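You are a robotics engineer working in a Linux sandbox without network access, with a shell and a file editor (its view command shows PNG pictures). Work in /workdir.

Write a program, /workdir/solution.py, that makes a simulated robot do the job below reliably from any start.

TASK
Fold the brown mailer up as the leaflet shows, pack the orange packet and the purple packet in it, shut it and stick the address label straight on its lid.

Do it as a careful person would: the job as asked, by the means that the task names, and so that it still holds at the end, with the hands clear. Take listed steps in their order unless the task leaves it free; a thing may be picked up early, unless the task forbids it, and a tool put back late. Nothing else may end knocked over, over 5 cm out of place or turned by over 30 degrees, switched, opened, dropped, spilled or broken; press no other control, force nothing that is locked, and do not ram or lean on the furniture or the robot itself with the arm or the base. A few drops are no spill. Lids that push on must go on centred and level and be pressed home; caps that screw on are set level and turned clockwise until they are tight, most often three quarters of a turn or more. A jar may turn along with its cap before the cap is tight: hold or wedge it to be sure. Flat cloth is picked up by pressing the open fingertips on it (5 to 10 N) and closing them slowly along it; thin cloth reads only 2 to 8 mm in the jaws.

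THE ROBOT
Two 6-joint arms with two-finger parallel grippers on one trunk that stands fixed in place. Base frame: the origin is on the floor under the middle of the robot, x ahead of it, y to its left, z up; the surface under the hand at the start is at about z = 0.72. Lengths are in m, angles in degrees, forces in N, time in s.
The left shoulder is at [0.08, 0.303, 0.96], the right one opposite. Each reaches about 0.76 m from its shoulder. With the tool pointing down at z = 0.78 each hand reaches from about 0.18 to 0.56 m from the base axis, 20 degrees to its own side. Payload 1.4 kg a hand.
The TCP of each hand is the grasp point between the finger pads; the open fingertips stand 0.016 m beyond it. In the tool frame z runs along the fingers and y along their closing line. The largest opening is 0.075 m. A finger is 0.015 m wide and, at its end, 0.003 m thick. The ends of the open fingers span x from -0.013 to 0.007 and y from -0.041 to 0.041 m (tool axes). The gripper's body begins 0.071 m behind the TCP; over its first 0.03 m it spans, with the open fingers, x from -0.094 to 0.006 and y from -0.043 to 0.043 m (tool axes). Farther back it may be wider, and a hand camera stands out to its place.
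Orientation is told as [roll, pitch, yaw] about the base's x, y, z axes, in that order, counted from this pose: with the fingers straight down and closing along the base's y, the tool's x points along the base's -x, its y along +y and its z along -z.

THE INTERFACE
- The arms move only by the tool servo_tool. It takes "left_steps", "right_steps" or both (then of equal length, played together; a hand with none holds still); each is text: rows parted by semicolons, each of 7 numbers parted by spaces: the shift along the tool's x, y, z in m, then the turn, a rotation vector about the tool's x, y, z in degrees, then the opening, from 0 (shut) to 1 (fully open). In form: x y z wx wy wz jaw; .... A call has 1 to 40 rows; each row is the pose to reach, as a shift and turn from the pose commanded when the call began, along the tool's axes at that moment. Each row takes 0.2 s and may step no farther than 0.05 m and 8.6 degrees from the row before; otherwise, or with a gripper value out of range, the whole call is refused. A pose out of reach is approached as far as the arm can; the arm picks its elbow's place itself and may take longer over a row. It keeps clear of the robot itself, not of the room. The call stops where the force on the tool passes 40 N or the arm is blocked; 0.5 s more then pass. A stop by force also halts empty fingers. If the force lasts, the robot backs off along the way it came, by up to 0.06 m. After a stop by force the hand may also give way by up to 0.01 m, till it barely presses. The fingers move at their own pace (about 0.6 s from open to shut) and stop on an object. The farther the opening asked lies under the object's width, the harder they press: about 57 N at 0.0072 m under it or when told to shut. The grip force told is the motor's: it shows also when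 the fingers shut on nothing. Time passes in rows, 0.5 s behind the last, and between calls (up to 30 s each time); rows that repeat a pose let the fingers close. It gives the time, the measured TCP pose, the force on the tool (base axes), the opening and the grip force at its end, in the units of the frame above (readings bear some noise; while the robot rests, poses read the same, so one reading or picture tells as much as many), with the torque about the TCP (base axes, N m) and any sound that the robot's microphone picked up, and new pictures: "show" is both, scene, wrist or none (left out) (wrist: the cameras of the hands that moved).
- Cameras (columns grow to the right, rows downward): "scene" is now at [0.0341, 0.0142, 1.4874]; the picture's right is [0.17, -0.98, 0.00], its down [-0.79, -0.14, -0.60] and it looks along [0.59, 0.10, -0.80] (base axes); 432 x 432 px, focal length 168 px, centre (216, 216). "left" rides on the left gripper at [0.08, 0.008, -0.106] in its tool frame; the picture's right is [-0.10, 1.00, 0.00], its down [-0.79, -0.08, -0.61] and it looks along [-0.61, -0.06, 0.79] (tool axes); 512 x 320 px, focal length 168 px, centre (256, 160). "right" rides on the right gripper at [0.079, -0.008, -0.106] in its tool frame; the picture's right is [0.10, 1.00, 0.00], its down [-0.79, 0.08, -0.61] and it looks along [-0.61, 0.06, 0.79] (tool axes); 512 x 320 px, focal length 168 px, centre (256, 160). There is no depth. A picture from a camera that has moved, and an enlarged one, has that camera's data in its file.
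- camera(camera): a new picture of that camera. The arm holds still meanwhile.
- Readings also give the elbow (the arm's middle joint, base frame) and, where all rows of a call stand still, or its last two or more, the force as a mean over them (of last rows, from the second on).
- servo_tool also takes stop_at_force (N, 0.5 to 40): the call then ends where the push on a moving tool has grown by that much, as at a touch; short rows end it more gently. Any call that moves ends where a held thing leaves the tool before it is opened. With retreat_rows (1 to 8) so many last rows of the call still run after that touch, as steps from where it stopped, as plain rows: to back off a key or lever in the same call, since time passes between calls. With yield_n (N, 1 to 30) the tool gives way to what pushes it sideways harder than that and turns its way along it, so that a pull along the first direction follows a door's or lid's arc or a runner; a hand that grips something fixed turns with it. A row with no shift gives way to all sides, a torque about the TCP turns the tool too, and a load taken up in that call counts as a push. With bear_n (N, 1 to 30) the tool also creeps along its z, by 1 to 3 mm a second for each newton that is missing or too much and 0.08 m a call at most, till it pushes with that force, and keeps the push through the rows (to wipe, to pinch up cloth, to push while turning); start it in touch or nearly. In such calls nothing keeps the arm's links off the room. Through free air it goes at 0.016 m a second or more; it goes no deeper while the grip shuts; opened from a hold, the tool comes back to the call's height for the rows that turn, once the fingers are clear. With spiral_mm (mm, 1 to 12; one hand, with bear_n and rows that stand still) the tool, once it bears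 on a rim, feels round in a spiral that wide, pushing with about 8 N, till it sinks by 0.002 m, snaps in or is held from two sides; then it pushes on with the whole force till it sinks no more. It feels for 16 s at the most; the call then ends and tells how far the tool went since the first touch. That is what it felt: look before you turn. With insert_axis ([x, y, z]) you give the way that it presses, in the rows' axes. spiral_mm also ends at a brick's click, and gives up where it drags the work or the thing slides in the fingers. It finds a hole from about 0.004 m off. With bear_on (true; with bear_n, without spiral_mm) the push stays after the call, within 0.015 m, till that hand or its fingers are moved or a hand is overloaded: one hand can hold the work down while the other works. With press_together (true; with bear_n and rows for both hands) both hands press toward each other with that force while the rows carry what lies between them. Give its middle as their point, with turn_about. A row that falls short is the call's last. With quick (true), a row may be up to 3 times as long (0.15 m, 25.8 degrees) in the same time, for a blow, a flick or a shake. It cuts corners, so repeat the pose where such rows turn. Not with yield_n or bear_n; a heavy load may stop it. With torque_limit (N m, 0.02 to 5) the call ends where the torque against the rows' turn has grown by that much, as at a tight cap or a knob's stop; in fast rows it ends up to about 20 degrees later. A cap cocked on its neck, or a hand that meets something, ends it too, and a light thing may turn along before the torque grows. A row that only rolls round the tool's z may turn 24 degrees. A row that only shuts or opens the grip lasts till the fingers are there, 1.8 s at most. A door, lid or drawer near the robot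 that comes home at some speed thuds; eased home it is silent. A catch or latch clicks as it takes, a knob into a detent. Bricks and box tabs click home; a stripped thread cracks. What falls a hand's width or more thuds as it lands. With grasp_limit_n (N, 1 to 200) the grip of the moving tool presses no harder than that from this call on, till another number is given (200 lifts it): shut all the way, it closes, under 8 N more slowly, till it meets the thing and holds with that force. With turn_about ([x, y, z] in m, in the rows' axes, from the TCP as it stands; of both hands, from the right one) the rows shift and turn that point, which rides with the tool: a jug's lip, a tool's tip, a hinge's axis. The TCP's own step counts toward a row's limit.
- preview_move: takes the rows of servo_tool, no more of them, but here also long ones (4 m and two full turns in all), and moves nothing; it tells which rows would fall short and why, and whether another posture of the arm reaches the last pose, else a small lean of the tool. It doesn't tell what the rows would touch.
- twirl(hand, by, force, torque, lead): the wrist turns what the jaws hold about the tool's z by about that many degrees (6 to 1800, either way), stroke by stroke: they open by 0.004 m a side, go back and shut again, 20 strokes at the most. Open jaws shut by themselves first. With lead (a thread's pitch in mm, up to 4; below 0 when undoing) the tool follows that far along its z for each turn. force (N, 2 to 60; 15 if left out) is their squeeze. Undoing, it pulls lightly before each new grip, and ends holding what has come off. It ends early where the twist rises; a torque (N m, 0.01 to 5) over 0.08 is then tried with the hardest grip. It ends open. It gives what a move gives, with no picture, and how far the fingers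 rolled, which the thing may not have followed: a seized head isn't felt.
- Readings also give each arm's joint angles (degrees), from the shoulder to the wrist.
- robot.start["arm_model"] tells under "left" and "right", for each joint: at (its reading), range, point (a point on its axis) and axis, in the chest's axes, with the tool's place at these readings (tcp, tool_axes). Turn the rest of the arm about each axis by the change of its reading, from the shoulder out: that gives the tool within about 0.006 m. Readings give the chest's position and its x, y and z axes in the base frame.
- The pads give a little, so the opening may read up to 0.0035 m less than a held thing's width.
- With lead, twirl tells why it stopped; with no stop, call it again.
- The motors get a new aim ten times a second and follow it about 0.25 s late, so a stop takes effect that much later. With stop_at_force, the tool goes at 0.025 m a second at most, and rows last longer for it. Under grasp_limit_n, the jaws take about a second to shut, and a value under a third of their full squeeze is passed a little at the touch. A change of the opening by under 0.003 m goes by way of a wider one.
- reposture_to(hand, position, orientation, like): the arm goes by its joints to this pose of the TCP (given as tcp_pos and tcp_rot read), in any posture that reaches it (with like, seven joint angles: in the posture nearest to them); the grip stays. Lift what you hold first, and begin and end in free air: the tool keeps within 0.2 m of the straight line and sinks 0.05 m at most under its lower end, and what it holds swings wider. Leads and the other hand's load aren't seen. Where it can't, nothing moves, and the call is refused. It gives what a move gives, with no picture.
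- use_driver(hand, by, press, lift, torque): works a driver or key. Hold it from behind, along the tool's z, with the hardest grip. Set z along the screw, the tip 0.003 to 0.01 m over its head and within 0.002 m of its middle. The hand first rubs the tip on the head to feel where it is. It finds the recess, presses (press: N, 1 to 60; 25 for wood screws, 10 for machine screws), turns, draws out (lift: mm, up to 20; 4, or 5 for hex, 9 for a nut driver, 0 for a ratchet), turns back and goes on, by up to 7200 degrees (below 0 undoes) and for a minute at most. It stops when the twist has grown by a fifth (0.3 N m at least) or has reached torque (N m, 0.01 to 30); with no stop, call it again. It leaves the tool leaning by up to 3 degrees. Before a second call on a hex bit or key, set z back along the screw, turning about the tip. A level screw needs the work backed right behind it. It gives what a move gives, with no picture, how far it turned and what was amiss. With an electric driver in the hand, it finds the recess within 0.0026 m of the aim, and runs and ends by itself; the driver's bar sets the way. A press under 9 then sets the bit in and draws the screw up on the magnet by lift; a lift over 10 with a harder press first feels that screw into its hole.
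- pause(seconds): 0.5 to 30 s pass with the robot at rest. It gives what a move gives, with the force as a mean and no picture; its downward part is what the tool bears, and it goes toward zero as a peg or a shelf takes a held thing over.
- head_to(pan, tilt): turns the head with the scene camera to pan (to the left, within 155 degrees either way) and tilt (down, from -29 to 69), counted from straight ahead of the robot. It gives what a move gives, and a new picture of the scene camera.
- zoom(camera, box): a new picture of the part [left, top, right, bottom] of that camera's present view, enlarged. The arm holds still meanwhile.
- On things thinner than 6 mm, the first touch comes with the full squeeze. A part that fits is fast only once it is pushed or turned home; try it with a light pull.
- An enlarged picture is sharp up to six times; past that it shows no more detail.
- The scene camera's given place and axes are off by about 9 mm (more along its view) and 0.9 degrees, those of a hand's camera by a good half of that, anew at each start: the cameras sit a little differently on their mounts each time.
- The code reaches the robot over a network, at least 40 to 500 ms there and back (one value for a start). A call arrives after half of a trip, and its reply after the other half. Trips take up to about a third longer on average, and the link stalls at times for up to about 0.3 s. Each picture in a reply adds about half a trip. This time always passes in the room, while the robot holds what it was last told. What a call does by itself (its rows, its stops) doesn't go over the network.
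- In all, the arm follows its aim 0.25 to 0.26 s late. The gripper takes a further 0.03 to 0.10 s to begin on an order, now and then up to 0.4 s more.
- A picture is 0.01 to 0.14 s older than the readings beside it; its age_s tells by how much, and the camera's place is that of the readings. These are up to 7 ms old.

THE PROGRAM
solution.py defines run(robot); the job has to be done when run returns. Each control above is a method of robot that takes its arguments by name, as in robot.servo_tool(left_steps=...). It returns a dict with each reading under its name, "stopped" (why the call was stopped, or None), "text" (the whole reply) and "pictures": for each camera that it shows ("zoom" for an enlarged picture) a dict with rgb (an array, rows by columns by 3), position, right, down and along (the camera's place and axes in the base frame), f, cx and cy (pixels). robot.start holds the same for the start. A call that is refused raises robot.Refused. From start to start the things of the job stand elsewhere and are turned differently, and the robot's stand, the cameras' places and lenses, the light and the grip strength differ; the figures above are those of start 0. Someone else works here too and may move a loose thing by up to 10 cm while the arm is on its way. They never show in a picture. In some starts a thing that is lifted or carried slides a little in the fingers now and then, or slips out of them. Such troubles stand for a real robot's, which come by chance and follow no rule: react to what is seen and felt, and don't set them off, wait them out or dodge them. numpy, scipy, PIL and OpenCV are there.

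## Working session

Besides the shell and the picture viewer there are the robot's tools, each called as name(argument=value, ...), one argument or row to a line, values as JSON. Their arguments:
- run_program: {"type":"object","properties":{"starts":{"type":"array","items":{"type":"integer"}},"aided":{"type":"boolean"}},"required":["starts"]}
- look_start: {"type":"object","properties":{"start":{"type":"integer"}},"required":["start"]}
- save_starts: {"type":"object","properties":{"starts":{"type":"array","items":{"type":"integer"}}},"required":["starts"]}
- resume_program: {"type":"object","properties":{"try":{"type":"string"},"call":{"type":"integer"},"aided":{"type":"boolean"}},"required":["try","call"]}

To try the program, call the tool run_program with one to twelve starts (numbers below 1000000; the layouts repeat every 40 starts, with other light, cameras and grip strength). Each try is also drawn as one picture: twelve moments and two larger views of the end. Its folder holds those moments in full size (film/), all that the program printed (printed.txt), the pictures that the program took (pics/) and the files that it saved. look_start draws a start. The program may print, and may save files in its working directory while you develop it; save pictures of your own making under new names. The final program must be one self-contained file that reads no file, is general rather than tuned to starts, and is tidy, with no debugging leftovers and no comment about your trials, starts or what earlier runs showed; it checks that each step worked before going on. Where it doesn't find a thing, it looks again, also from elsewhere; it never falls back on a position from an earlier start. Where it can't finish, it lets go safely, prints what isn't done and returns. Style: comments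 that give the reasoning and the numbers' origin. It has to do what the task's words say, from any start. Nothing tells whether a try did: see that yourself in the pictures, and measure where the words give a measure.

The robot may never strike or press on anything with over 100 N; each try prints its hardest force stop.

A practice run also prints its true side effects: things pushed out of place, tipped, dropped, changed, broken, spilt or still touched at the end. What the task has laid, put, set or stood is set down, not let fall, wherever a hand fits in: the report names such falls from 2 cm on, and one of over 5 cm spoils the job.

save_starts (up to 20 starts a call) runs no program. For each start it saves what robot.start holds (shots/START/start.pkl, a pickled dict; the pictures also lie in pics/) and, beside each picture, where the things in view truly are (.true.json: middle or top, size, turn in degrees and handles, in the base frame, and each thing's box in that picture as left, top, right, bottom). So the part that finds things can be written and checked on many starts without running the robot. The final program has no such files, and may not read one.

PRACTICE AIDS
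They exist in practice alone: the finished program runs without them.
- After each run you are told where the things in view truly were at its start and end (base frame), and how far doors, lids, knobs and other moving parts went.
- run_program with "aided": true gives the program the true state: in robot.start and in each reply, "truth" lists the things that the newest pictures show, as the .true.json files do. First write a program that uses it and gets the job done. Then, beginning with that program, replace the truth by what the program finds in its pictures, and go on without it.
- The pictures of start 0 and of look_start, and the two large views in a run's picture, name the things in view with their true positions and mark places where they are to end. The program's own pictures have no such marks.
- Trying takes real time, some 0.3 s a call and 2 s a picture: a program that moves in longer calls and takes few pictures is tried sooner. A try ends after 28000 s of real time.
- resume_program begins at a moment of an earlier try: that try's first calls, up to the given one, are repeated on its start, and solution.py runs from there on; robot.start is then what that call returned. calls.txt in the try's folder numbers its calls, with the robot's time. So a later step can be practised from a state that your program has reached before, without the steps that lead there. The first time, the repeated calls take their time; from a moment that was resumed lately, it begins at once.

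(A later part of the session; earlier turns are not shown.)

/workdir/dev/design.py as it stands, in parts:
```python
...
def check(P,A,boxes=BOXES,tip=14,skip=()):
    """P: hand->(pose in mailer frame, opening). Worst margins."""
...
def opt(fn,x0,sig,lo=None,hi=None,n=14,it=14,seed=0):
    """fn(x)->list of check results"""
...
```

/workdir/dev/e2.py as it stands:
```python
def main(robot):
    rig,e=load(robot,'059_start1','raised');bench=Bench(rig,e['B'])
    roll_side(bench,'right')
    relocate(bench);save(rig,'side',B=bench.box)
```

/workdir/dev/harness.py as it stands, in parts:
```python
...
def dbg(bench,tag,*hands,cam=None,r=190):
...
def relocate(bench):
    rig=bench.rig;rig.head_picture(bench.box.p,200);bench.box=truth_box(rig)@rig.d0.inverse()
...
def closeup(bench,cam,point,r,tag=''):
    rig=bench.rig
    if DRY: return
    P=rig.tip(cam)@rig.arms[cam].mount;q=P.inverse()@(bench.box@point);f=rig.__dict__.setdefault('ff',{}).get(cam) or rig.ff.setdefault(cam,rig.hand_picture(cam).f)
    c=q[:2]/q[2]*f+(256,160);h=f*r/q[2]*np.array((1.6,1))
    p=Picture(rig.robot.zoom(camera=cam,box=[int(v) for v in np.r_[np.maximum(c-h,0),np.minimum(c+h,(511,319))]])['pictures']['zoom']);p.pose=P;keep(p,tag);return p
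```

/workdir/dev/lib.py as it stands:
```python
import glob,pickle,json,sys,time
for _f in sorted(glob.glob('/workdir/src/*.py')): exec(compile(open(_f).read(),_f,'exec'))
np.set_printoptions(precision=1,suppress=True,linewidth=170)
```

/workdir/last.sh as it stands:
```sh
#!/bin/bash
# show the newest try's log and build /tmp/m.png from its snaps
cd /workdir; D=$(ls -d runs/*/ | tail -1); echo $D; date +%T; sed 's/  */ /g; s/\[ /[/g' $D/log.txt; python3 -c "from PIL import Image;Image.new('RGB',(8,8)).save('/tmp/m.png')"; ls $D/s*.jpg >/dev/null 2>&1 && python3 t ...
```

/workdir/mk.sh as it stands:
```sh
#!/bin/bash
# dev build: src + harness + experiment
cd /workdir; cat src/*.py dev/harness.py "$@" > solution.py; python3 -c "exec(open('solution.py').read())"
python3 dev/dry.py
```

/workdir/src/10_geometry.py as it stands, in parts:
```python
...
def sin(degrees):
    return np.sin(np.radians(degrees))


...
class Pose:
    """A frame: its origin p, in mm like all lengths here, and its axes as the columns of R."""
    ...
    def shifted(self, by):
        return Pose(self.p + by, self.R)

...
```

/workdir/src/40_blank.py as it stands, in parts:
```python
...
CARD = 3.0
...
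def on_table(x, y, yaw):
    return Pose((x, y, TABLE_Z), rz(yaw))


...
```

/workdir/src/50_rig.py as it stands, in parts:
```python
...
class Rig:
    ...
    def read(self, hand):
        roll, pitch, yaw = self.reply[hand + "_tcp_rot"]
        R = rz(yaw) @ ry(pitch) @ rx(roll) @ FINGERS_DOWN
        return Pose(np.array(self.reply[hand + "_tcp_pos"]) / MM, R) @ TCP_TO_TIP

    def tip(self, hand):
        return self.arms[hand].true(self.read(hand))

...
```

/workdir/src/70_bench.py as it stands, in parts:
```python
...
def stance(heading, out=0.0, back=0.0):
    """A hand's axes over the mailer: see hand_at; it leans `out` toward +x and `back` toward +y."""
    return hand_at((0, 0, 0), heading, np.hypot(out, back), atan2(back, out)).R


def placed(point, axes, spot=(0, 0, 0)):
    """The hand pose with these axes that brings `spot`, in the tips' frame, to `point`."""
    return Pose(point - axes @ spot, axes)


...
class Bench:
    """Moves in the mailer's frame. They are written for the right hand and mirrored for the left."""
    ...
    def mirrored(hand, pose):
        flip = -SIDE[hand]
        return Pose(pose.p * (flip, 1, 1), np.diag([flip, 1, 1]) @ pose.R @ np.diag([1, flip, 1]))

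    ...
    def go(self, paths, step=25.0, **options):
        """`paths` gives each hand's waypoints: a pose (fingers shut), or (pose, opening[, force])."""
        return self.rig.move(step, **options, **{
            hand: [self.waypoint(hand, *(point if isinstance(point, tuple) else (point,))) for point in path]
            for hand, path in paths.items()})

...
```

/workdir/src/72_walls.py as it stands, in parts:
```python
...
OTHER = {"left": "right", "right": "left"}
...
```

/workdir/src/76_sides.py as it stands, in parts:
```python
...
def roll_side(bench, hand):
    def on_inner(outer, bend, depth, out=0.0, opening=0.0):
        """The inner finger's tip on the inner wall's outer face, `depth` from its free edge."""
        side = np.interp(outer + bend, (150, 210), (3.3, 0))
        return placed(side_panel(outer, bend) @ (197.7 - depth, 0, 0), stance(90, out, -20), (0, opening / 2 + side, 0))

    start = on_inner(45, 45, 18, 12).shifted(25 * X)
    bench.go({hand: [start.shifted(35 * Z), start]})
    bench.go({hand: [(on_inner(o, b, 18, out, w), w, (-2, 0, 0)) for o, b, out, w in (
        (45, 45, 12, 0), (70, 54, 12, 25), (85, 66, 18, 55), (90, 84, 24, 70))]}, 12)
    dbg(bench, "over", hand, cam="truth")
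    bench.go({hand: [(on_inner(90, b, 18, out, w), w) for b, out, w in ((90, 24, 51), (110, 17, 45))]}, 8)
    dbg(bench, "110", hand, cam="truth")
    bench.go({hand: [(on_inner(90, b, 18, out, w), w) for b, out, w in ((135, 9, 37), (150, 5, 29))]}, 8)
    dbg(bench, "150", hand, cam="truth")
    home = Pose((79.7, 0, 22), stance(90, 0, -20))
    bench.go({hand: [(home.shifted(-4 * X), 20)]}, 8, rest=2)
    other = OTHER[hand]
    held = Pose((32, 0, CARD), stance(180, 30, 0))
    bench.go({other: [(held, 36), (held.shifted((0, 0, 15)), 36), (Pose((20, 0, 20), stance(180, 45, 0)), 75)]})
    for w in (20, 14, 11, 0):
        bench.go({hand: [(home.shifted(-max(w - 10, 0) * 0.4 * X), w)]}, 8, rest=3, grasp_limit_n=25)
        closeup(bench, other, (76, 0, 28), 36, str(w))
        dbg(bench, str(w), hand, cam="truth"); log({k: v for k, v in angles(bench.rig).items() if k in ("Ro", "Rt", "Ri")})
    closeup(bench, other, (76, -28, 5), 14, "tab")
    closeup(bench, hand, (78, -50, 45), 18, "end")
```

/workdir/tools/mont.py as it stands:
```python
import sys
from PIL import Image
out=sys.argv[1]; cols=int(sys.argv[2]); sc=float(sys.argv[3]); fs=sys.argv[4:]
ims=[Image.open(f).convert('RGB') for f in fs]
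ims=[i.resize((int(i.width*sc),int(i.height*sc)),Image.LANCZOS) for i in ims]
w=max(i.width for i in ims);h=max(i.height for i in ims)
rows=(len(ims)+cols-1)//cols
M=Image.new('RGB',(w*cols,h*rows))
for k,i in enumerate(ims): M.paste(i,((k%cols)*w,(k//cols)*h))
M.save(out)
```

```bash
cd /workdir && ./last.sh 2 1.2
```

```text
runs/062_start1/
19:21:36
#176 t393 over d[2 2 0] B=78 F=80 Rbe=92 Rfe=90 Ri=13 Ro=90 Rt=64 Rw=7 |r [70.5 3.2 54.4] e[-1 0 3] F[0 0 4] w70.1
#178 t394 110 d[2 2 0] Rbe=98 Rfe=95 Ri=30 Rt=74 |r [64.7 2.6 43.1] e[-1 1 2] F[4 -5 5] w44.8
#180 t397 150 d[2 2 0] Rbe=96 Ri=76 Ro=91 Rt=66 Rw=6 |r [71.1 4.2 31.2] e[-1 4 4] F[2 -3 6] w28.8
#186 t403 20 d[2 2 0] B=79 Rbe=92 Rfe=92 Ri=99 Rt=63 |r [76. 4.4 25.2] e[0 4 3] F[2 -2 4] w20.0
{'Ri': 99.1, 'Ro': 90.3, 'Rt': 62.9}
#189 t406 14 d[-1 1 1] Rbe=91 Rfe=90 Ri=107 Ro=90 Rt=64 |r [77.7 4.5 24.9] e[0 5 3] F[-1 1 5] w14.5
{'Ri': 107.2, 'Ro': 90.0, 'Rt': 64.0}
 ! 190 stopped in row 3 (right hand): the held thing left the tool; the commanded pose is now the measured one
#192 t408 11 d[-2 1 1] Ri=113 Rw=4 |r [78.3 5.2 25.1] e[0 0 0] F[0 -1 0] w10.8
{'Ri': 113.2, 'Ro': 90.0, 'Rt': 63.5}
#195 t411 0 d[-3 1 0] B=81 Ri=117 |r [78.4 4.6 24.5] e[-1 5 2] F[-2 3 6] w8.6
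{'Ri': 116.7, 'Ro': 90.3, 'Rt': 63.1}
SAVED side call 199
```

View /tmp/m.png

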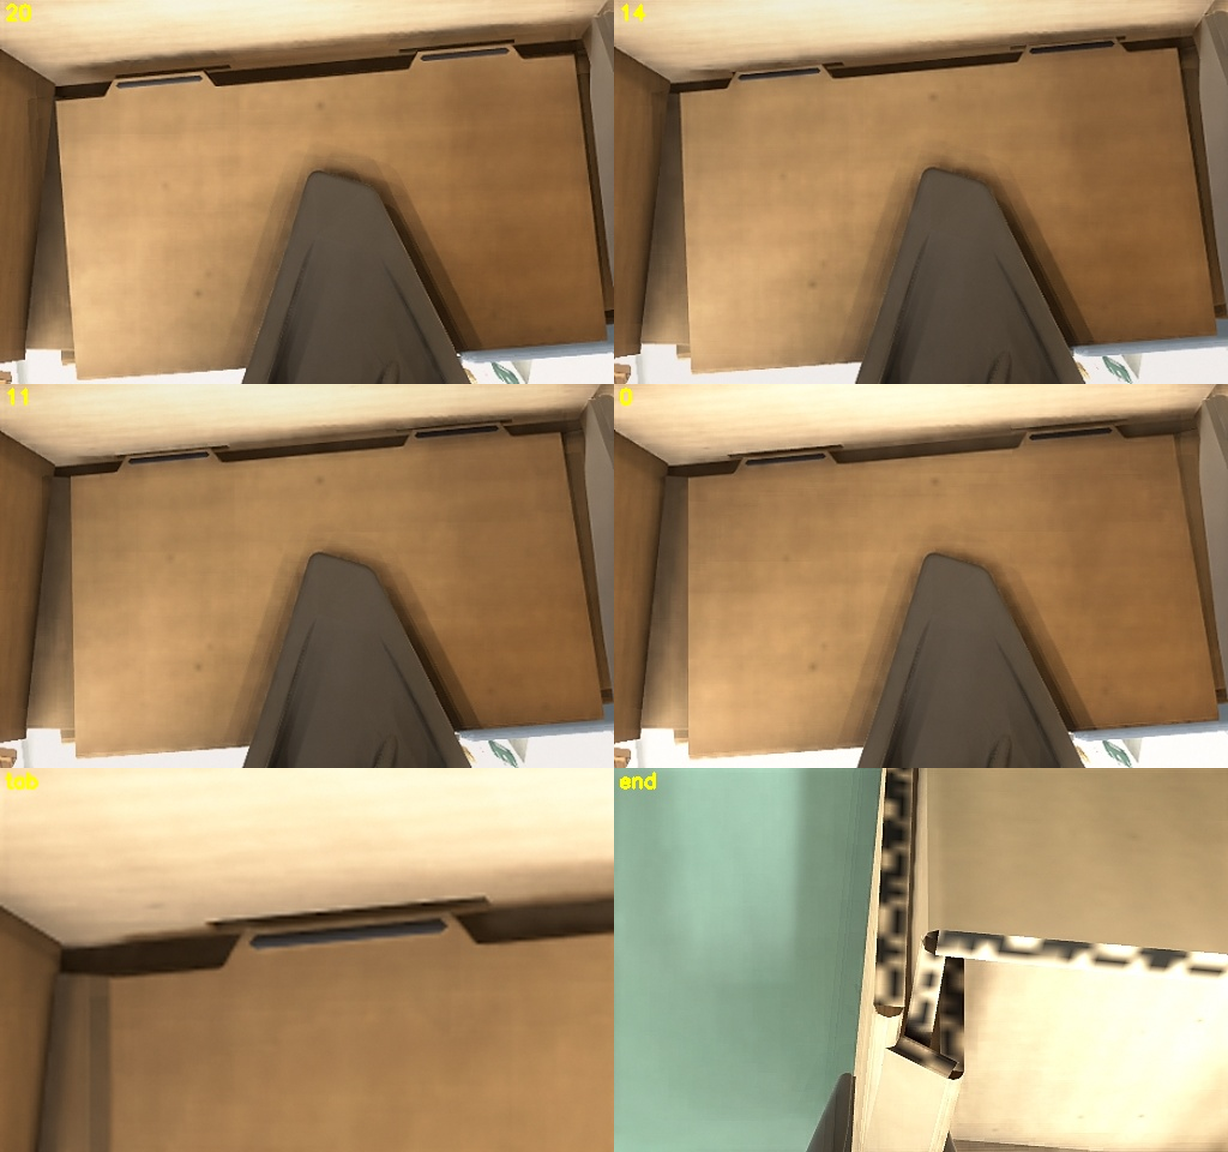

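```bash
cd /workdir
cat > /tmp/d.py <<'E'
exec(open('/workdir/dev/design.py').read())
from multiprocessing import Pool
A={'front':90,'back':90,'front ear':90,'back ear':90,'outer':90,'top':90,'inner':90}
boxes=[on_table(365,-10,-85)]
def fn(x):
    R=placed((75.3,x[4],57.5),stance(x[6],45,x[5]),(0,15,-18))
    out=[]
    for px,pz in((74.8,12),(42,28)):
        L=Bench.mirrored('left',Pose((-px+4,x[0],pz),stance(*x[1:4])))
        r=check({'left':(L,0),'right':(R,30)},A,boxes,skip=('R outer','R top','R inner','R front ear','R back ear'))
        r['cl2']=check({'left':(L,0)},A,boxes,tip=35)['cardl']
        out.append(r)
    return out
def job(a):
    import io,contextlib
    f=io.StringIO()
    with contextlib.redirect_stdout(f): opt(fn,a[1],(10,25,10,10,10,8,15),(-44,17,0,-50,-25,-40,60),(44,253,80,50,25,10,120),seed=a[0],it=18)
    return f.getvalue()
with Pool() as p: print(*p.map(job,enumerate([(-20,90,30,-20,10,-20,90),(-25,45,20,-5,10,-20,90),(-25,140,30,-10,10,-20,90),(25,180,25,0,-10,-20,90),(20,30,20,-10,-10,-20,90)])))
E
nproc; time python3 /tmp/d.py
```

```text
2
best -1.2 [-14.  96.  24. -25.  -2. -39. 109.]
   ql=65/2,0 bar=32 cardl=5/front table=18 qr=27/2,0 cardr=12/R wing hands=1/finger,finger cl2=5/front
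   ql=57/2,0 bar=29 cardl=6/lid table=18 qr=27/2,0 cardr=12/R wing hands=23/finger,finger cl2=6/lid
 best -3.2 [-17.  29.  15. -14.   6. -40.  60.]
   ql=4/5,0 bar=53 cardl=1/front table=23 qr=24/3,0 cardr=11/R wing hands=6/finger,finger cl2=1/front
   ql=7/5,0 bar=53 cardl=4/lid table=24 qr=24/3,0 cardr=11/R wing hands=33/finger,finger cl2=4/lid
 best -1.5 [-14. 180.  29.  -2.  -5. -38.  93.]
   ql=71/1,0 bar=54 cardl=7/L top table=22 qr=27/2,0 cardr=13/R wing hands=1/finger,body cl2=1/R inner
   ql=70/2,0 bar=54 cardl=16/tuck table=30 qr=27/2,0 cardr=13/R wing hands=12/finger,finger cl2=16/tuck
 best -2.6 [ 11. 197.  30. -17. -25. -26.  93.]
   ql=68/2,0 bar=45 cardl=5/front table=20 qr=32/2,0 cardr=14/R wing hands=1/finger,finger cl2=-1/R top
   ql=60/2,0 bar=45 cardl=19/front table=29 qr=32/2,0 cardr=14/R wing hands=10/finger,finger cl2=19/front
 best -4.6 [ 22.  92.  32.  -1. -24. -26. 102.]
   ql=63/1,0 bar=51 cardl=-1/back table=22 qr=32/2,0 cardr=15/R wing hands=20/body,finger cl2=1/lid
   ql=64/4,0 bar=51 cardl=-1/back table=31 qr=32/2,0 cardr=15/R wing hands=39/finger,finger cl2=1/lid

real	0m49.306s
user	1m0.554s
sys	0m0.307s
```

```bash
cd /workdir && python3 - <<'E'
s=open('src/76_sides.py').read()
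a=s.index('    home = Pose((79.7, 0, 22)')
s=s[:a]+'''    home = Pose((79.7, -3, 27), stance(90, 0, -20))
    bench.go({hand: [(home.shifted(-4 * X), 20), (home, 11)]}, 8)
    bench.go({hand: [(home, 0)]}, 8, rest=3, grasp_limit_n=30)
    other = OTHER[hand]
    held = Pose((32, 0, CARD), stance(180, 30, 0))
    bench.go({other: [(held, 36), (held.shifted((0, 0, 15)), 36), (Pose((70, 0, 30), stance(180, 45, 0)), 50)]})
    dbg(bench, "pinched", hand, cam="truth")
    _, y, z = bench.tip(hand).p
    def pried(lean):
        return placed((75.5, y, z), stance(90, -lean, -20), (0, (9 + (58 - z) * sin(lean)) / 2, 0))
    for lean in (0, 7, 14, 21, 26):
        bench.go({hand: [(pried(lean), 0, (0, 0, -10))]}, 5, rest=2)
        dbg(bench, str(lean), hand, cam="truth")
    closeup(bench, other, (76, 0, 28), 46, "pried")
    bench.go({hand: [(pried(10), 0), (pried(0), 0), (home, 30), (home, 30), (home.shifted(70 * Z), 30)]})
    dbg(bench, "off", hand, cam=hand)


'''
open('src/76_sides.py','w').write(s)
E
./mk.sh dev/e2.py
```

```text
dry done
```

resume_program(
  try="059_start1",
  call=173,
  aided=true,
)

```text
start 1: the program ran to its end; ended at 418 s after 26 calls; force stops 0; side effects: none; picture: runs/063_start1/film.png
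truly, at the start (base frame, m): brown mailer middle [0.414, -0.024, 0.721], turned -91.0 degrees; orange packet middle [0.505, 0.259, 0.728], turned 54.0 degrees; brown mailer inside top [0.418, -0.024, 0.723], turned -91.0 degrees; purple packet middle [0.601, 0.2, 0.728], turned 85.0 degrees; address label middle [0.459, -0.368, 0.795], turned -84.0 degrees; brown mailer right front ear middle [0.333, -0.125, 0.721], turned to -0.0 degrees (shut 90.0, open 0.0); pin cap middle [0.38, 0.535, 0.738], turned -47.0 degrees; brown mailer right wall top middle [0.412, -0.166, 0.721], turned to 0.0 degrees (shut 90.0, open 0.0); brown mailer right outer wall middle [0.412, -0.135, 0.721], turned to -0.0 degrees (shut 90.0, open 0.0); brown mailer right inner wall middle [0.411, -0.196, 0.721], turned to 0.0 degrees (shut 90.0, open 0.0); brown mailer front wall middle [0.334, -0.023, 0.721], turned to 0.0 degrees (shut 90.0, open 0.0); wooden hub middle [0.39, 0.615, 0.746], turned -118.0 degrees; axle cap middle [0.445, 0.534, 0.742], turned 81.0 degrees; brown mailer right back ear middle [0.491, -0.128, 0.721], turned to 0.0 degrees (shut 90.0, open 0.0); bobbin cradle middle [0.465, 0.58, 0.73], turned -90.0 degrees; brown mailer back wall middle [0.494, -0.025, 0.721], turned to -0.0 degrees (shut 90.0, open 0.0)
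truly, at the end (base frame, m): brown mailer middle [0.351, 0.0, 0.721], turned -84.0 degrees; orange packet middle [0.505, 0.259, 0.728], turned 54.0 degrees; brown mailer inside top [0.355, 0.001, 0.723], turned -84.0 degrees; purple packet middle [0.601, 0.2, 0.728], turned 85.0 degrees; address label middle [0.459, -0.368, 0.795], turned -84.0 degrees; brown mailer right inner wall middle [0.362, -0.092, 0.781], turned to 69.7 degrees (shut 90.0, open 0.0); brown mailer left outer wall middle [0.339, 0.11, 0.722], turned to 0.6 degrees (shut 90.0, open 0.0); brown mailer left back ear middle [0.4, 0.109, 0.747], turned to -0.7 degrees (shut 90.0, open 0.0); brown mailer right wall top middle [0.365, -0.116, 0.768], turned to 37.0 degrees (shut 90.0, open 0.0); brown mailer right lid wing middle [0.439, -0.082, 0.825], turned to 3.9 degrees (shut 90.0, open 0.0); brown mailer left front ear middle [0.283, 0.096, 0.747], turned to -1.0 degrees (shut 90.0, open 0.0); brown mailer left wall top middle [0.336, 0.141, 0.722], turned to 1.1 degrees (shut 90.0, open 0.0); brown mailer back wall middle [0.411, 0.007, 0.748], turned to 74.0 degrees (shut 90.0, open 0.0); brown mailer right outer wall middle [0.363, -0.1, 0.743], turned to 51.8 degrees (shut 90.0, open 0.0); brown mailer right front ear middle [0.326, -0.084, 0.751], turned to 87.7 degrees (shut 90.0, open 0.0); brown mailer front wall middle [0.295, -0.006, 0.748], turned to 80.2 degrees (shut 90.0, open 0.0)
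truly, parts that move: brown mailer right front ear turns from 90 (shut) to 0 (open) degrees: -0 at the start, -0 to 90 on the way, 87.7 at the end; brown mailer right wall top turns from 90 (shut) to 0 (open) degrees: 0 at the start, 0 to 68.9 on the way, 37 at the end; brown mailer right outer wall turns from 90 (shut) to 0 (open) degrees: -0 at the start, -0 to 90.5 on the way, 51.8 at the end; brown mailer right inner wall turns from 90 (shut) to 0 (open) degrees: 0 at the start, 0 to 118.3 on the way, 69.7 at the end; brown mailer front wall turns from 90 (shut) to 0 (open) degrees: 0 at the start, 0 to 81.4 on the way, 80.2 at the end; brown mailer right back ear turns from 90 (shut) to 0 (open) degrees: 0 at the start, 0 to 95.5 on the way, 86.3 at the end; brown mailer back wall turns from 90 (shut) to 0 (open) degrees: -0 at the start, -0 to 80.9 on the way, 74 at the end; brown mailer left outer wall turns from 90 (shut) to 0 (open) degrees: 0.2 at the start, 0.2 to 2.6 on the way, 0.6 at the end
```

```bash
cd /workdir && ./last.sh 2 1
```

```text
runs/063_start1/
19:28:07
#176 t393 over d[2 2 0] B=78 F=81 Rbe=94 Rfe=90 Ri=15 Ro=90 Rt=64 Rw=7 |r [70.6 3.3 53.6] e[-1 0 2] F[0 1 4] w70.2
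#178 t395 110 d[2 2 0] Rbe=96 Ri=36 Rt=69 |r [64.7 2.5 43.5] e[-1 1 3] F[4 -5 4] w44.7
#180 t397 150 d[2 2 0] Rbe=90 Ri=77 Ro=88 |r [71.6 3.9 30.9] e[-1 4 4] F[0 -1 4] w31.7
#184 t402 pinched d[1 2 0] Ri=118 Ro=90 Rt=62 |r [80.5 3.6 29.9] e[1 7 3] F[2 -1 1] w8.2
#186 t405 0 d[1 2 0] Rw=6 |r [82.5 3.4 28.5] e[-3 14 8] F[-1 -3 14] w8.2
#188 t407 7 d[-5 4 0] Ri=117 Rt=63 Rw=4 |r [75.5 4.3 28.8] e[-9 13 7] F[2 2 10] w9.1
#190 t409 14 d[-9 5 -1] B=81 Ri=115 Rt=64 |r [72.2 4.5 28.5] e[-10 11 6] F[5 -4 10] w11.6
#192 t411 21 d[-12 6 -2] |r [70.6 4.2 28.4] e[-9 9 5] F[3 0 13] w14.7
#194 t413 26 d[-13 5 -2] Ri=114 Rt=66 |r [71. 2.9 28.2] e[-7 6 5] F[2 1 14] w17.5
#198 t417 off d[-15 -11 -3] B=74 Lt=1 Rbe=86 Rfe=88 Ri=70 Ro=52 Rt=37 |r [80.1 -3.2 95.2] e[0 0 -2] F[0 2 -3] w30.0
SAVED side call 199
```

View /tmp/m.png

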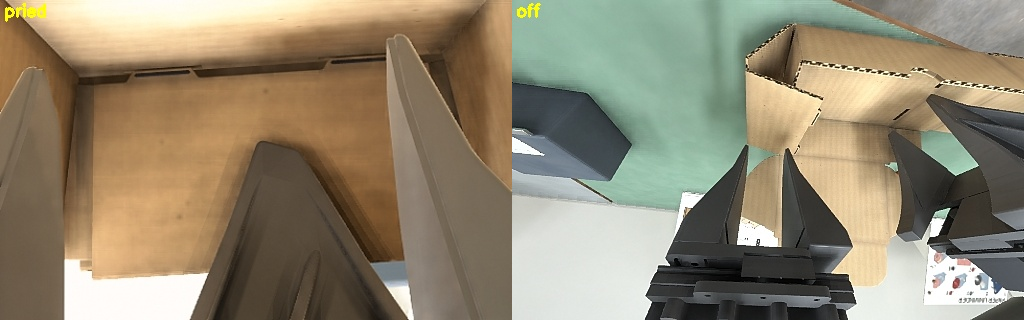

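```bash
cd /workdir; cat > /tmp/d.py <<'E'
exec(open('/workdir/dev/design.py').read())
A={'front':84,'back':84,'front ear':90,'back ear':90,'outer':90,'top':90,'inner':90}
boxes=[on_table(365,-10,-85)]
def fn(x):
    R=Pose((80,x[4],32),stance(90,0,x[5]))
    L=Bench.mirrored('left',Pose((-77,x[0],58),stance(*x[1:4])))
    r=check({'left':(L,0),'right':(R,12)},A,boxes,skip=('R outer','R top','R inner','R front ear','R back ear'))
    return [r]
for s,x0 in enumerate([(-36,90,45,-10,28,-30),(-34,45,35,-20,28,-25)]):
    opt(fn,x0,(3,20,10,10,5,8),(-38,17,0,-50,-25,-45),(44,253,80,50,32,0),seed=s,it=12)
E
python3 /tmp/d.py
```

```text
best 1.3 [-36. 113.  43. -28.  32. -44.]
   ql=47/2,0 bar=14 cardl=12/front table=39 qr=40/2,0 cardr=15/lid hands=2/finger,body
best 1.9 [-36.  50.  45. -25.  24. -42.]
   ql=22/5,0 bar=26 cardl=10/front table=40 qr=41/2,0 cardr=19/lid hands=3/finger,finger
```

```bash
cd /workdir && python3 - <<'E'
s=open('src/76_sides.py').read()
a=s.index('    bench.go({hand: [(on_inner(90, b, 18, out, w), w) for b, out, w in ((90, 24, 51), (110, 17, 45))]}, 8)')
s=s[:a].replace('on_inner(o, b, 18, out, w)','on_inner(o, b, 26, out, w).shifted(15*Y)').replace('on_inner(45, 45, 18, 12).shifted(25 * X)','on_inner(45, 45, 26, 12).shifted(25 * X+15*Y)')+'''    bench.go({hand: [(on_inner(90, b, 26, out, w).shifted(15*Y), w) for b, out, w in ((90, 24, 44), (110, 26, 42), (135, 28, 36), (150, 28, 29))]}, 8)
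    dbg(bench, "150", hand, cam="truth")
    other = OTHER[hand]
    held = Pose((32, 0, CARD), stance(180, 30, 0))
    stop = Pose((-70, -26, 14), stance(180, 55, 0))
    bench.go({other: [(held, 36), (held.shifted((0, 0, 15)), 36), stop.shifted((50, 0, 10)), stop.shifted((18, 0, 5))]})
    dbg(bench, "stop", other, cam="truth")
    p = bench.tip(hand)
    top = placed((77, 15, 58), stance(90, 35, -20))
    bench.go({hand: [(p, 45), (p.shifted((12, 0, 45)), 45), top.shifted(12 * Z)]})
    dbg(bench, "left alone", other, cam="truth")
    bench.go({other: [(stop, 0, (-1.5, 0, 0))], hand: [top.shifted(2 * Z)]}, 8)
    for f in (0, 5, 10, 16, 24):
        bench.go({hand: [(top, 0, (0, 0, -f))]}, 5, rest=2)
        dbg(bench, f"down {f}", hand, other, cam=hand if f in (0, 24) else "truth")
    bench.go({other: [stop.shifted((60, 0, 10))], hand: [top, top.shifted((0, 0, 50))]})
    dbg(bench, "off", hand, cam=hand)


'''
open('src/76_sides.py','w').write(s)
E
./mk.sh dev/e2.py
```

```text
{'table': ('left', 8)} roll_side:bench.go({other: [(held, 36), (held.shifted((0, 0, 15)), 36), stop.shi
{'table': ('left', 2)} roll_side:bench.go({other: [(stop, 0, (-1.5, 0, 0))], hand: [top.shifted(2 * Z)]
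{'table': ('left', 0)} roll_side:bench.go({other: [stop.shifted((60, 0, 10))], hand: [top, top.shifted(
dry done
```

resume_program(
  try="059_start1",
  call=173,
  aided=true,
)

```text
start 1: the program ran to its end; ended at 417 s after 23 calls; force stops 0; side effects: none; picture: runs/064_start1/film.png
truly, at the start (base frame, m): brown mailer middle [0.414, -0.024, 0.721], turned -91.0 degrees; orange packet middle [0.505, 0.259, 0.728], turned 54.0 degrees; brown mailer inside top [0.418, -0.024, 0.723], turned -91.0 degrees; purple packet middle [0.601, 0.2, 0.728], turned 85.0 degrees; address label middle [0.459, -0.368, 0.795], turned -84.0 degrees; brown mailer right front ear middle [0.333, -0.125, 0.721], turned to -0.0 degrees (shut 90.0, open 0.0); pin cap middle [0.38, 0.535, 0.738], turned -47.0 degrees; brown mailer right wall top middle [0.412, -0.166, 0.721], turned to 0.0 degrees (shut 90.0, open 0.0); brown mailer right outer wall middle [0.412, -0.135, 0.721], turned to -0.0 degrees (shut 90.0, open 0.0); brown mailer right inner wall middle [0.411, -0.196, 0.721], turned to 0.0 degrees (shut 90.0, open 0.0); brown mailer front wall middle [0.334, -0.023, 0.721], turned to 0.0 degrees (shut 90.0, open 0.0); wooden hub middle [0.39, 0.615, 0.746], turned -118.0 degrees; axle cap middle [0.445, 0.534, 0.742], turned 81.0 degrees; brown mailer right back ear middle [0.491, -0.128, 0.721], turned to 0.0 degrees (shut 90.0, open 0.0); bobbin cradle middle [0.465, 0.58, 0.73], turned -90.0 degrees; brown mailer back wall middle [0.494, -0.025, 0.721], turned to -0.0 degrees (shut 90.0, open 0.0)
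truly, at the end (base frame, m): brown mailer middle [0.372, -0.077, 0.721], turned -73.0 degrees; orange packet middle [0.505, 0.259, 0.728], turned 54.0 degrees; brown mailer inside top [0.375, -0.076, 0.723], turned -73.0 degrees; purple packet middle [0.601, 0.2, 0.728], turned 85.0 degrees; address label middle [0.459, -0.368, 0.795], turned -84.0 degrees; brown mailer left outer wall middle [0.339, 0.029, 0.722], turned to 0.1 degrees (shut 90.0, open 0.0); brown mailer left front ear middle [0.286, 0.004, 0.747], turned to -1.0 degrees (shut 90.0, open 0.0); brown mailer lid middle [0.442, -0.056, 0.825], turned to 2.3 degrees (shut 90.0, open 0.0); brown mailer left back ear middle [0.397, 0.038, 0.747], turned to -0.7 degrees (shut 90.0, open 0.0); brown mailer left wall top middle [0.329, 0.058, 0.722], turned to -0.6 degrees (shut 90.0, open 0.0); brown mailer front wall middle [0.317, -0.094, 0.748], turned to 80.1 degrees (shut 90.0, open 0.0); brown mailer right inner wall middle [0.401, -0.174, 0.792], turned to 41.1 degrees (shut 90.0, open 0.0); brown mailer right lid wing middle [0.468, -0.144, 0.826], turned to 3.9 degrees (shut 90.0, open 0.0); brown mailer tuck flap middle [0.455, -0.051, 0.899], turned to -1.2 degrees (shut 90.0, open 0.0); brown mailer back wall middle [0.427, -0.06, 0.749], turned to 77.5 degrees (shut 90.0, open 0.0); brown mailer left inner wall middle [0.32, 0.087, 0.722], turned to 0.6 degrees (shut 90.0, open 0.0)
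truly, parts that move: brown mailer right front ear turns from 90 (shut) to 0 (open) degrees: -0 at the start, -0 to 90.2 on the way, 88.6 at the end; brown mailer right wall top turns from 90 (shut) to 0 (open) degrees: 0 at the start, 0 to 66 on the way, 62.1 at the end; brown mailer right outer wall turns from 90 (shut) to 0 (open) degrees: -0 at the start, -0 to 90.3 on the way, 86.9 at the end; brown mailer right inner wall turns from 90 (shut) to 0 (open) degrees: 0 at the start, 0 to 74.3 on the way, 41.1 at the end; brown mailer front wall turns from 90 (shut) to 0 (open) degrees: 0 at the start, 0 to 81.5 on the way, 80.1 at the end; brown mailer right back ear turns from 90 (shut) to 0 (open) degrees: 0 at the start, 0 to 95.1 on the way, 86.1 at the end; brown mailer back wall turns from 90 (shut) to 0 (open) degrees: -0 at the start, -0 to 78.1 on the way, 77.5 at the end; brown mailer left outer wall turns from 90 (shut) to 0 (open) degrees: 0.2 at the start, 0.1 to 0.2 on the way, 0.1 at the end
```

```bash
cd /workdir && ./last.sh 2 1
```

```text
runs/064_start1/
19:30:46
#176 t393 over d[2 2 0] B=78 F=80 Rbe=94 Rfe=90 Ri=12 Ro=90 Rt=62 Rw=7 |r [78.6 18.6 53.9] e[0 1 3] F[0 1 4] w70.1
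#178 t396 150 d[2 2 0] Rbe=95 Ri=71 Rt=66 Rw=2 |r [73.2 19.9 33.3] e[-1 4 5] F[2 -2 6] w29.2
#180 t399 stop d[3 -0 2] Lid=-2 Rbe=94 Ri=74 |l [-50.3 -26.7 19.9] e[2 -1 1] F[4 -2 3]
#182 t401 left alone d[5 0 3] Lid=2 Rbe=89 Rfe=89 Ro=88 Rw=4 Tk=-1 |l [-51.5 -26.3 19.9] e[0 0 1] F[3 -2 3]
#185 t405 down 0 d[30 -2 7] Ri=71 |r [77.9 15.8 59.7] e[1 1 2] F[1 -1 3] |l [-74. -25.8 19.4] e[0 -1 2] F[3 -1 4]
#187 t407 down 5 d[31 -2 7] |r [82.3 9.3 51.2] e[-1 1 2] F[0 -3 2] |l [-74. -25.8 19.4] e[0 -1 2] F[2 0 4]
#189 t409 down 10 d[31 -2 7] |r [88.5 2.2 41.9] e[-1 0 1] F[-1 1 0] |l [-74.1 -25.9 19.4] e[0 -1 2] F[2 -2 2]
#191 t412 down 16 d[39 -2 7] Rt=63 |r [92.2 -3.5 36.2] e[-5 3 4] F[0 1 1] |l [-74.2 -25.9 19.3] e[0 -1 1] F[2 -1 3]
#193 t414 down 24 d[63 -7 7] Ri=72 |r [104.1 -15.1 24.6] e[-3 4 4] F[-1 0 4] |l [-74.2 -25.9 19.2] e[0 -1 1] F[2 0 2]
#195 t416 off d[64 -3 8] Ri=41 |r [77.9 15.2 107.9] e[1 0 0] F[0 1 -2]
SAVED side call 196
```

View /tmp/m.png

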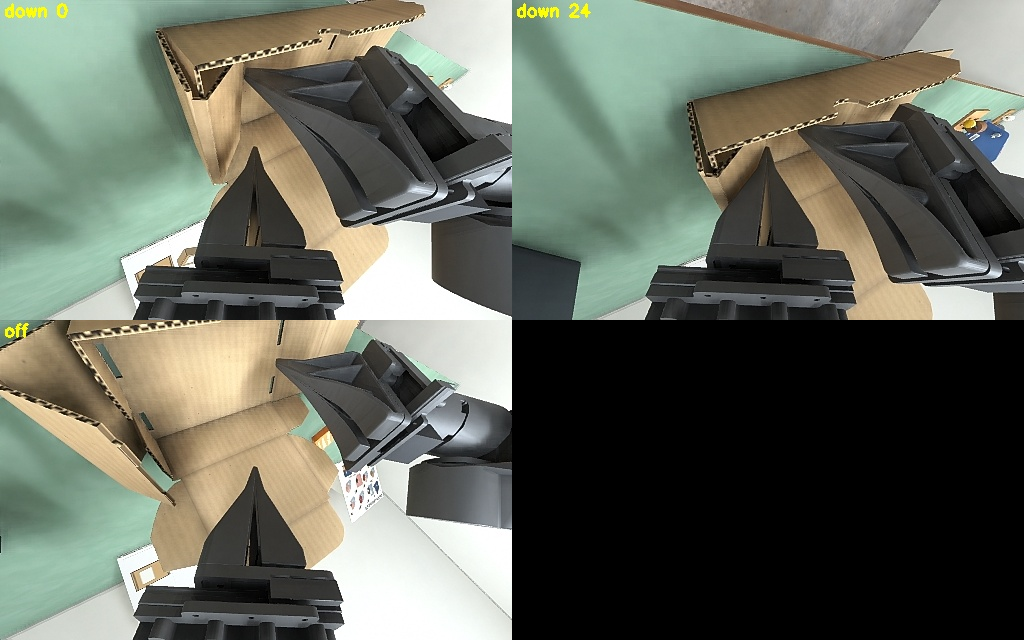

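```bash
cd /workdir; python3 - <<'E'
s=open('src/76_sides.py').read()
a=s.index('    p = bench.tip(hand)')
s=s[:a].replace('stance(180, 55, 0)','stance(180, 48, 0)')+'''    p = bench.tip(hand)
    def top(w):
        return placed((75.5, 15, 59), stance(90, 50, -20), (0, w / 2, -7))
    bench.go({hand: [(p, 45), (p.shifted((12, 0, 35)), 45), (top(34).shifted(8 * Z), 34)]})
    relocate(bench)
    bench.go({hand: [(top(34).shifted(4 * Z), 34), (top(21), 21, (-1, 0, -4))]}, 6)
    dbg(bench, "backed", hand, other, cam=hand)
    bench.go({other: [(stop, 0, (-2.5, 0, 0))], hand: [(top(21), 21, (-2, 0, -5))]}, 5, rest=2)
    for f in (5, 10, 16, 24):
        bench.go({hand: [(top(21), 21, (-2, 0, -f))]}, 5, rest=2)
        dbg(bench, f"down {f}", hand, other, cam=hand if f in (5, 24) else "truth")
    bench.go({other: [stop.shifted((60, 0, 10))], hand: [(top(21), 21), (top(34).shifted((10, 0, 50)), 34)]})
    dbg(bench, "off", hand, cam=hand)


'''
open('src/76_sides.py','w').write(s)
E
./mk.sh dev/e2.py
```

```text
{'hands': (10, 'finger', 'finger', 7)} roll_side:bench.go({other: [(held, 36), (held.shifted((0, 0, 15)), 36), stop.shi
{'hands': (3, 'finger', 'finger', 0)} roll_side:bench.go({hand: [(p, 45), (p.shifted((12, 0, 35)), 45), (top(34).shift
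dry done
```

resume_program(
  try="059_start1",
  call=173,
  aided=true,
)

```text
start 1: the program ran to its end; ended at 417 s after 23 calls; force stops 0; side effects: none; picture: runs/065_start1/film.png
truly, at the start (base frame, m): brown mailer middle [0.414, -0.024, 0.721], turned -91.0 degrees; orange packet middle [0.505, 0.259, 0.728], turned 54.0 degrees; brown mailer inside top [0.418, -0.024, 0.723], turned -91.0 degrees; purple packet middle [0.601, 0.2, 0.728], turned 85.0 degrees; address label middle [0.459, -0.368, 0.795], turned -84.0 degrees; brown mailer right front ear middle [0.333, -0.125, 0.721], turned to -0.0 degrees (shut 90.0, open 0.0); pin cap middle [0.38, 0.535, 0.738], turned -47.0 degrees; brown mailer right wall top middle [0.412, -0.166, 0.721], turned to 0.0 degrees (shut 90.0, open 0.0); brown mailer right outer wall middle [0.412, -0.135, 0.721], turned to -0.0 degrees (shut 90.0, open 0.0); brown mailer right inner wall middle [0.411, -0.196, 0.721], turned to 0.0 degrees (shut 90.0, open 0.0); brown mailer front wall middle [0.334, -0.023, 0.721], turned to 0.0 degrees (shut 90.0, open 0.0); wooden hub middle [0.39, 0.615, 0.746], turned -118.0 degrees; axle cap middle [0.445, 0.534, 0.742], turned 81.0 degrees; brown mailer right back ear middle [0.491, -0.128, 0.721], turned to 0.0 degrees (shut 90.0, open 0.0); bobbin cradle middle [0.465, 0.58, 0.73], turned -90.0 degrees; brown mailer back wall middle [0.494, -0.025, 0.721], turned to -0.0 degrees (shut 90.0, open 0.0)
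truly, at the end (base frame, m): brown mailer middle [0.362, 0.003, 0.721], turned -80.0 degrees; brown mailer inside top [0.365, 0.003, 0.723], turned -80.0 degrees; purple packet middle [0.601, 0.2, 0.728], turned 85.0 degrees; address label middle [0.459, -0.368, 0.795], turned -84.0 degrees; brown mailer front wall middle [0.305, -0.007, 0.748], turned to 80.2 degrees (shut 90.0, open 0.0); brown mailer right inner wall middle [0.378, -0.096, 0.792], turned to 41.3 degrees (shut 90.0, open 0.0); brown mailer right wall top middle [0.381, -0.113, 0.768], turned to 36.8 degrees (shut 90.0, open 0.0); brown mailer right lid wing middle [0.452, -0.075, 0.825], turned to 3.9 degrees (shut 90.0, open 0.0); brown mailer right front ear middle [0.341, -0.082, 0.751], turned to 88.6 degrees (shut 90.0, open 0.0); brown mailer right back ear middle [0.412, -0.071, 0.753], turned to 87.2 degrees (shut 90.0, open 0.0); brown mailer right outer wall middle [0.378, -0.096, 0.743], turned to 51.6 degrees (shut 90.0, open 0.0); brown mailer back wall middle [0.42, 0.013, 0.748], turned to 75.1 degrees (shut 90.0, open 0.0); brown mailer left front ear middle [0.288, 0.094, 0.747], turned to -1.0 degrees (shut 90.0, open 0.0); brown mailer lid middle [0.438, 0.016, 0.824], turned to 2.5 degrees (shut 90.0, open 0.0); brown mailer left outer wall middle [0.343, 0.112, 0.722], turned to 0.8 degrees (shut 90.0, open 0.0); brown mailer left back ear middle [0.403, 0.114, 0.747], turned to -0.7 degrees (shut 90.0, open 0.0)
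truly, parts that move: brown mailer right front ear turns from 90 (shut) to 0 (open) degrees: -0 at the start, -0 to 93.3 on the way, 88.6 at the end; brown mailer right wall top turns from 90 (shut) to 0 (open) degrees: 0 at the start, 0 to 65.5 on the way, 36.8 at the end; brown mailer right outer wall turns from 90 (shut) to 0 (open) degrees: -0 at the start, -0 to 90.9 on the way, 51.6 at the end; brown mailer right inner wall turns from 90 (shut) to 0 (open) degrees: 0 at the start, 0 to 81.7 on the way, 41.3 at the end; brown mailer front wall turns from 90 (shut) to 0 (open) degrees: 0 at the start, 0 to 81 on the way, 80.2 at the end; brown mailer right back ear turns from 90 (shut) to 0 (open) degrees: 0 at the start, 0 to 97.2 on the way, 87.2 at the end; brown mailer back wall turns from 90 (shut) to 0 (open) degrees: -0 at the start, -0 to 78.2 on the way, 75.1 at the end; brown mailer left outer wall turns from 90 (shut) to 0 (open) degrees: 0.2 at the start, 0.2 to 0.8 on the way, 0.8 at the end
```

```bash
cd /workdir && ./last.sh 2 1
```

```text
runs/065_start1/
19:48:07
#176 t393 over d[2 2 0] B=78 F=80 Rbe=94 Rfe=90 Ri=13 Ro=90 Rt=63 Rw=7 |r [78.4 18. 53.1] e[-1 0 2] F[0 0 4] w70.1
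#178 t396 150 d[2 2 0] Rbe=92 Ri=77 Ro=89 Rt=65 Rw=2 |r [74.1 19.2 32. ] e[-1 3 3] F[3 -4 5] w27.4
 ! 179 stopped in row 2 (right hand): the held thing left the tool; the commanded pose is now the measured one
#180 t397 stop d[2 2 0] B=76 Rfe=89 Ri=80 Ro=88 Rt=61 |l [30.5 -0.4 3.2] e[0 0 0] F[1 0 6] w36.0
#184 t402 backed d[-0 0 0] B=75 Rbe=89 Ri=63 Rt=58 Rw=4 |r [78.4 22. 48.9] e[-1 7 9] F[3 -4 7] w18.6 |l [32.8 -2.1 3.3] e[0 0 0] F[1 -1 6] w36.0
 ! 185 stopped in row 7 (right hand): the held thing left the tool; the commanded pose is now the measured one
#187 t406 down 5 d[-0 -1 1] Rbe=93 Ri=60 Ro=89 Rt=56 |r [77.3 22.1 47.3] e[-2 9 8] F[2 0 9] w21.4 |l [26.9 -1.3 3.9] e[0 0 0] F[1 -1 2]
#189 t408 down 10 d[-0 -1 1] Rbe=94 Ri=65 Rt=61 |r [77.7 21.6 44.4] e[-7 12 15] F[3 1 10] w21.3 |l [26.9 -1.3 3.8] e[0 0 0] F[0 0 2]
#191 t411 down 16 d[-0 -1 1] Rbe=96 Rfe=92 |r [78. 20.5 42.3] e[-14 17 25] F[1 1 15] w21.6 |l [26.9 -1.3 3.8] e[0 0 0] F[0 0 3]
#193 t413 down 24 d[-0 -1 1] Rbe=97 Rfe=93 Ro=91 |r [77.8 17.6 39.6] e[-25 22 37] F[1 4 19] w22.3 |l [26.8 -1.4 3.8] e[0 0 0] F[1 0 3]
#195 t416 off d[-19 -2 1] Lid=2 Rbe=87 Rfe=89 Ri=41 Ro=52 Rt=37 |r [91.5 18.4 89.7] e[0 -1 -2] F[-1 1 -4] w34.2
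SAVED side call 196
```

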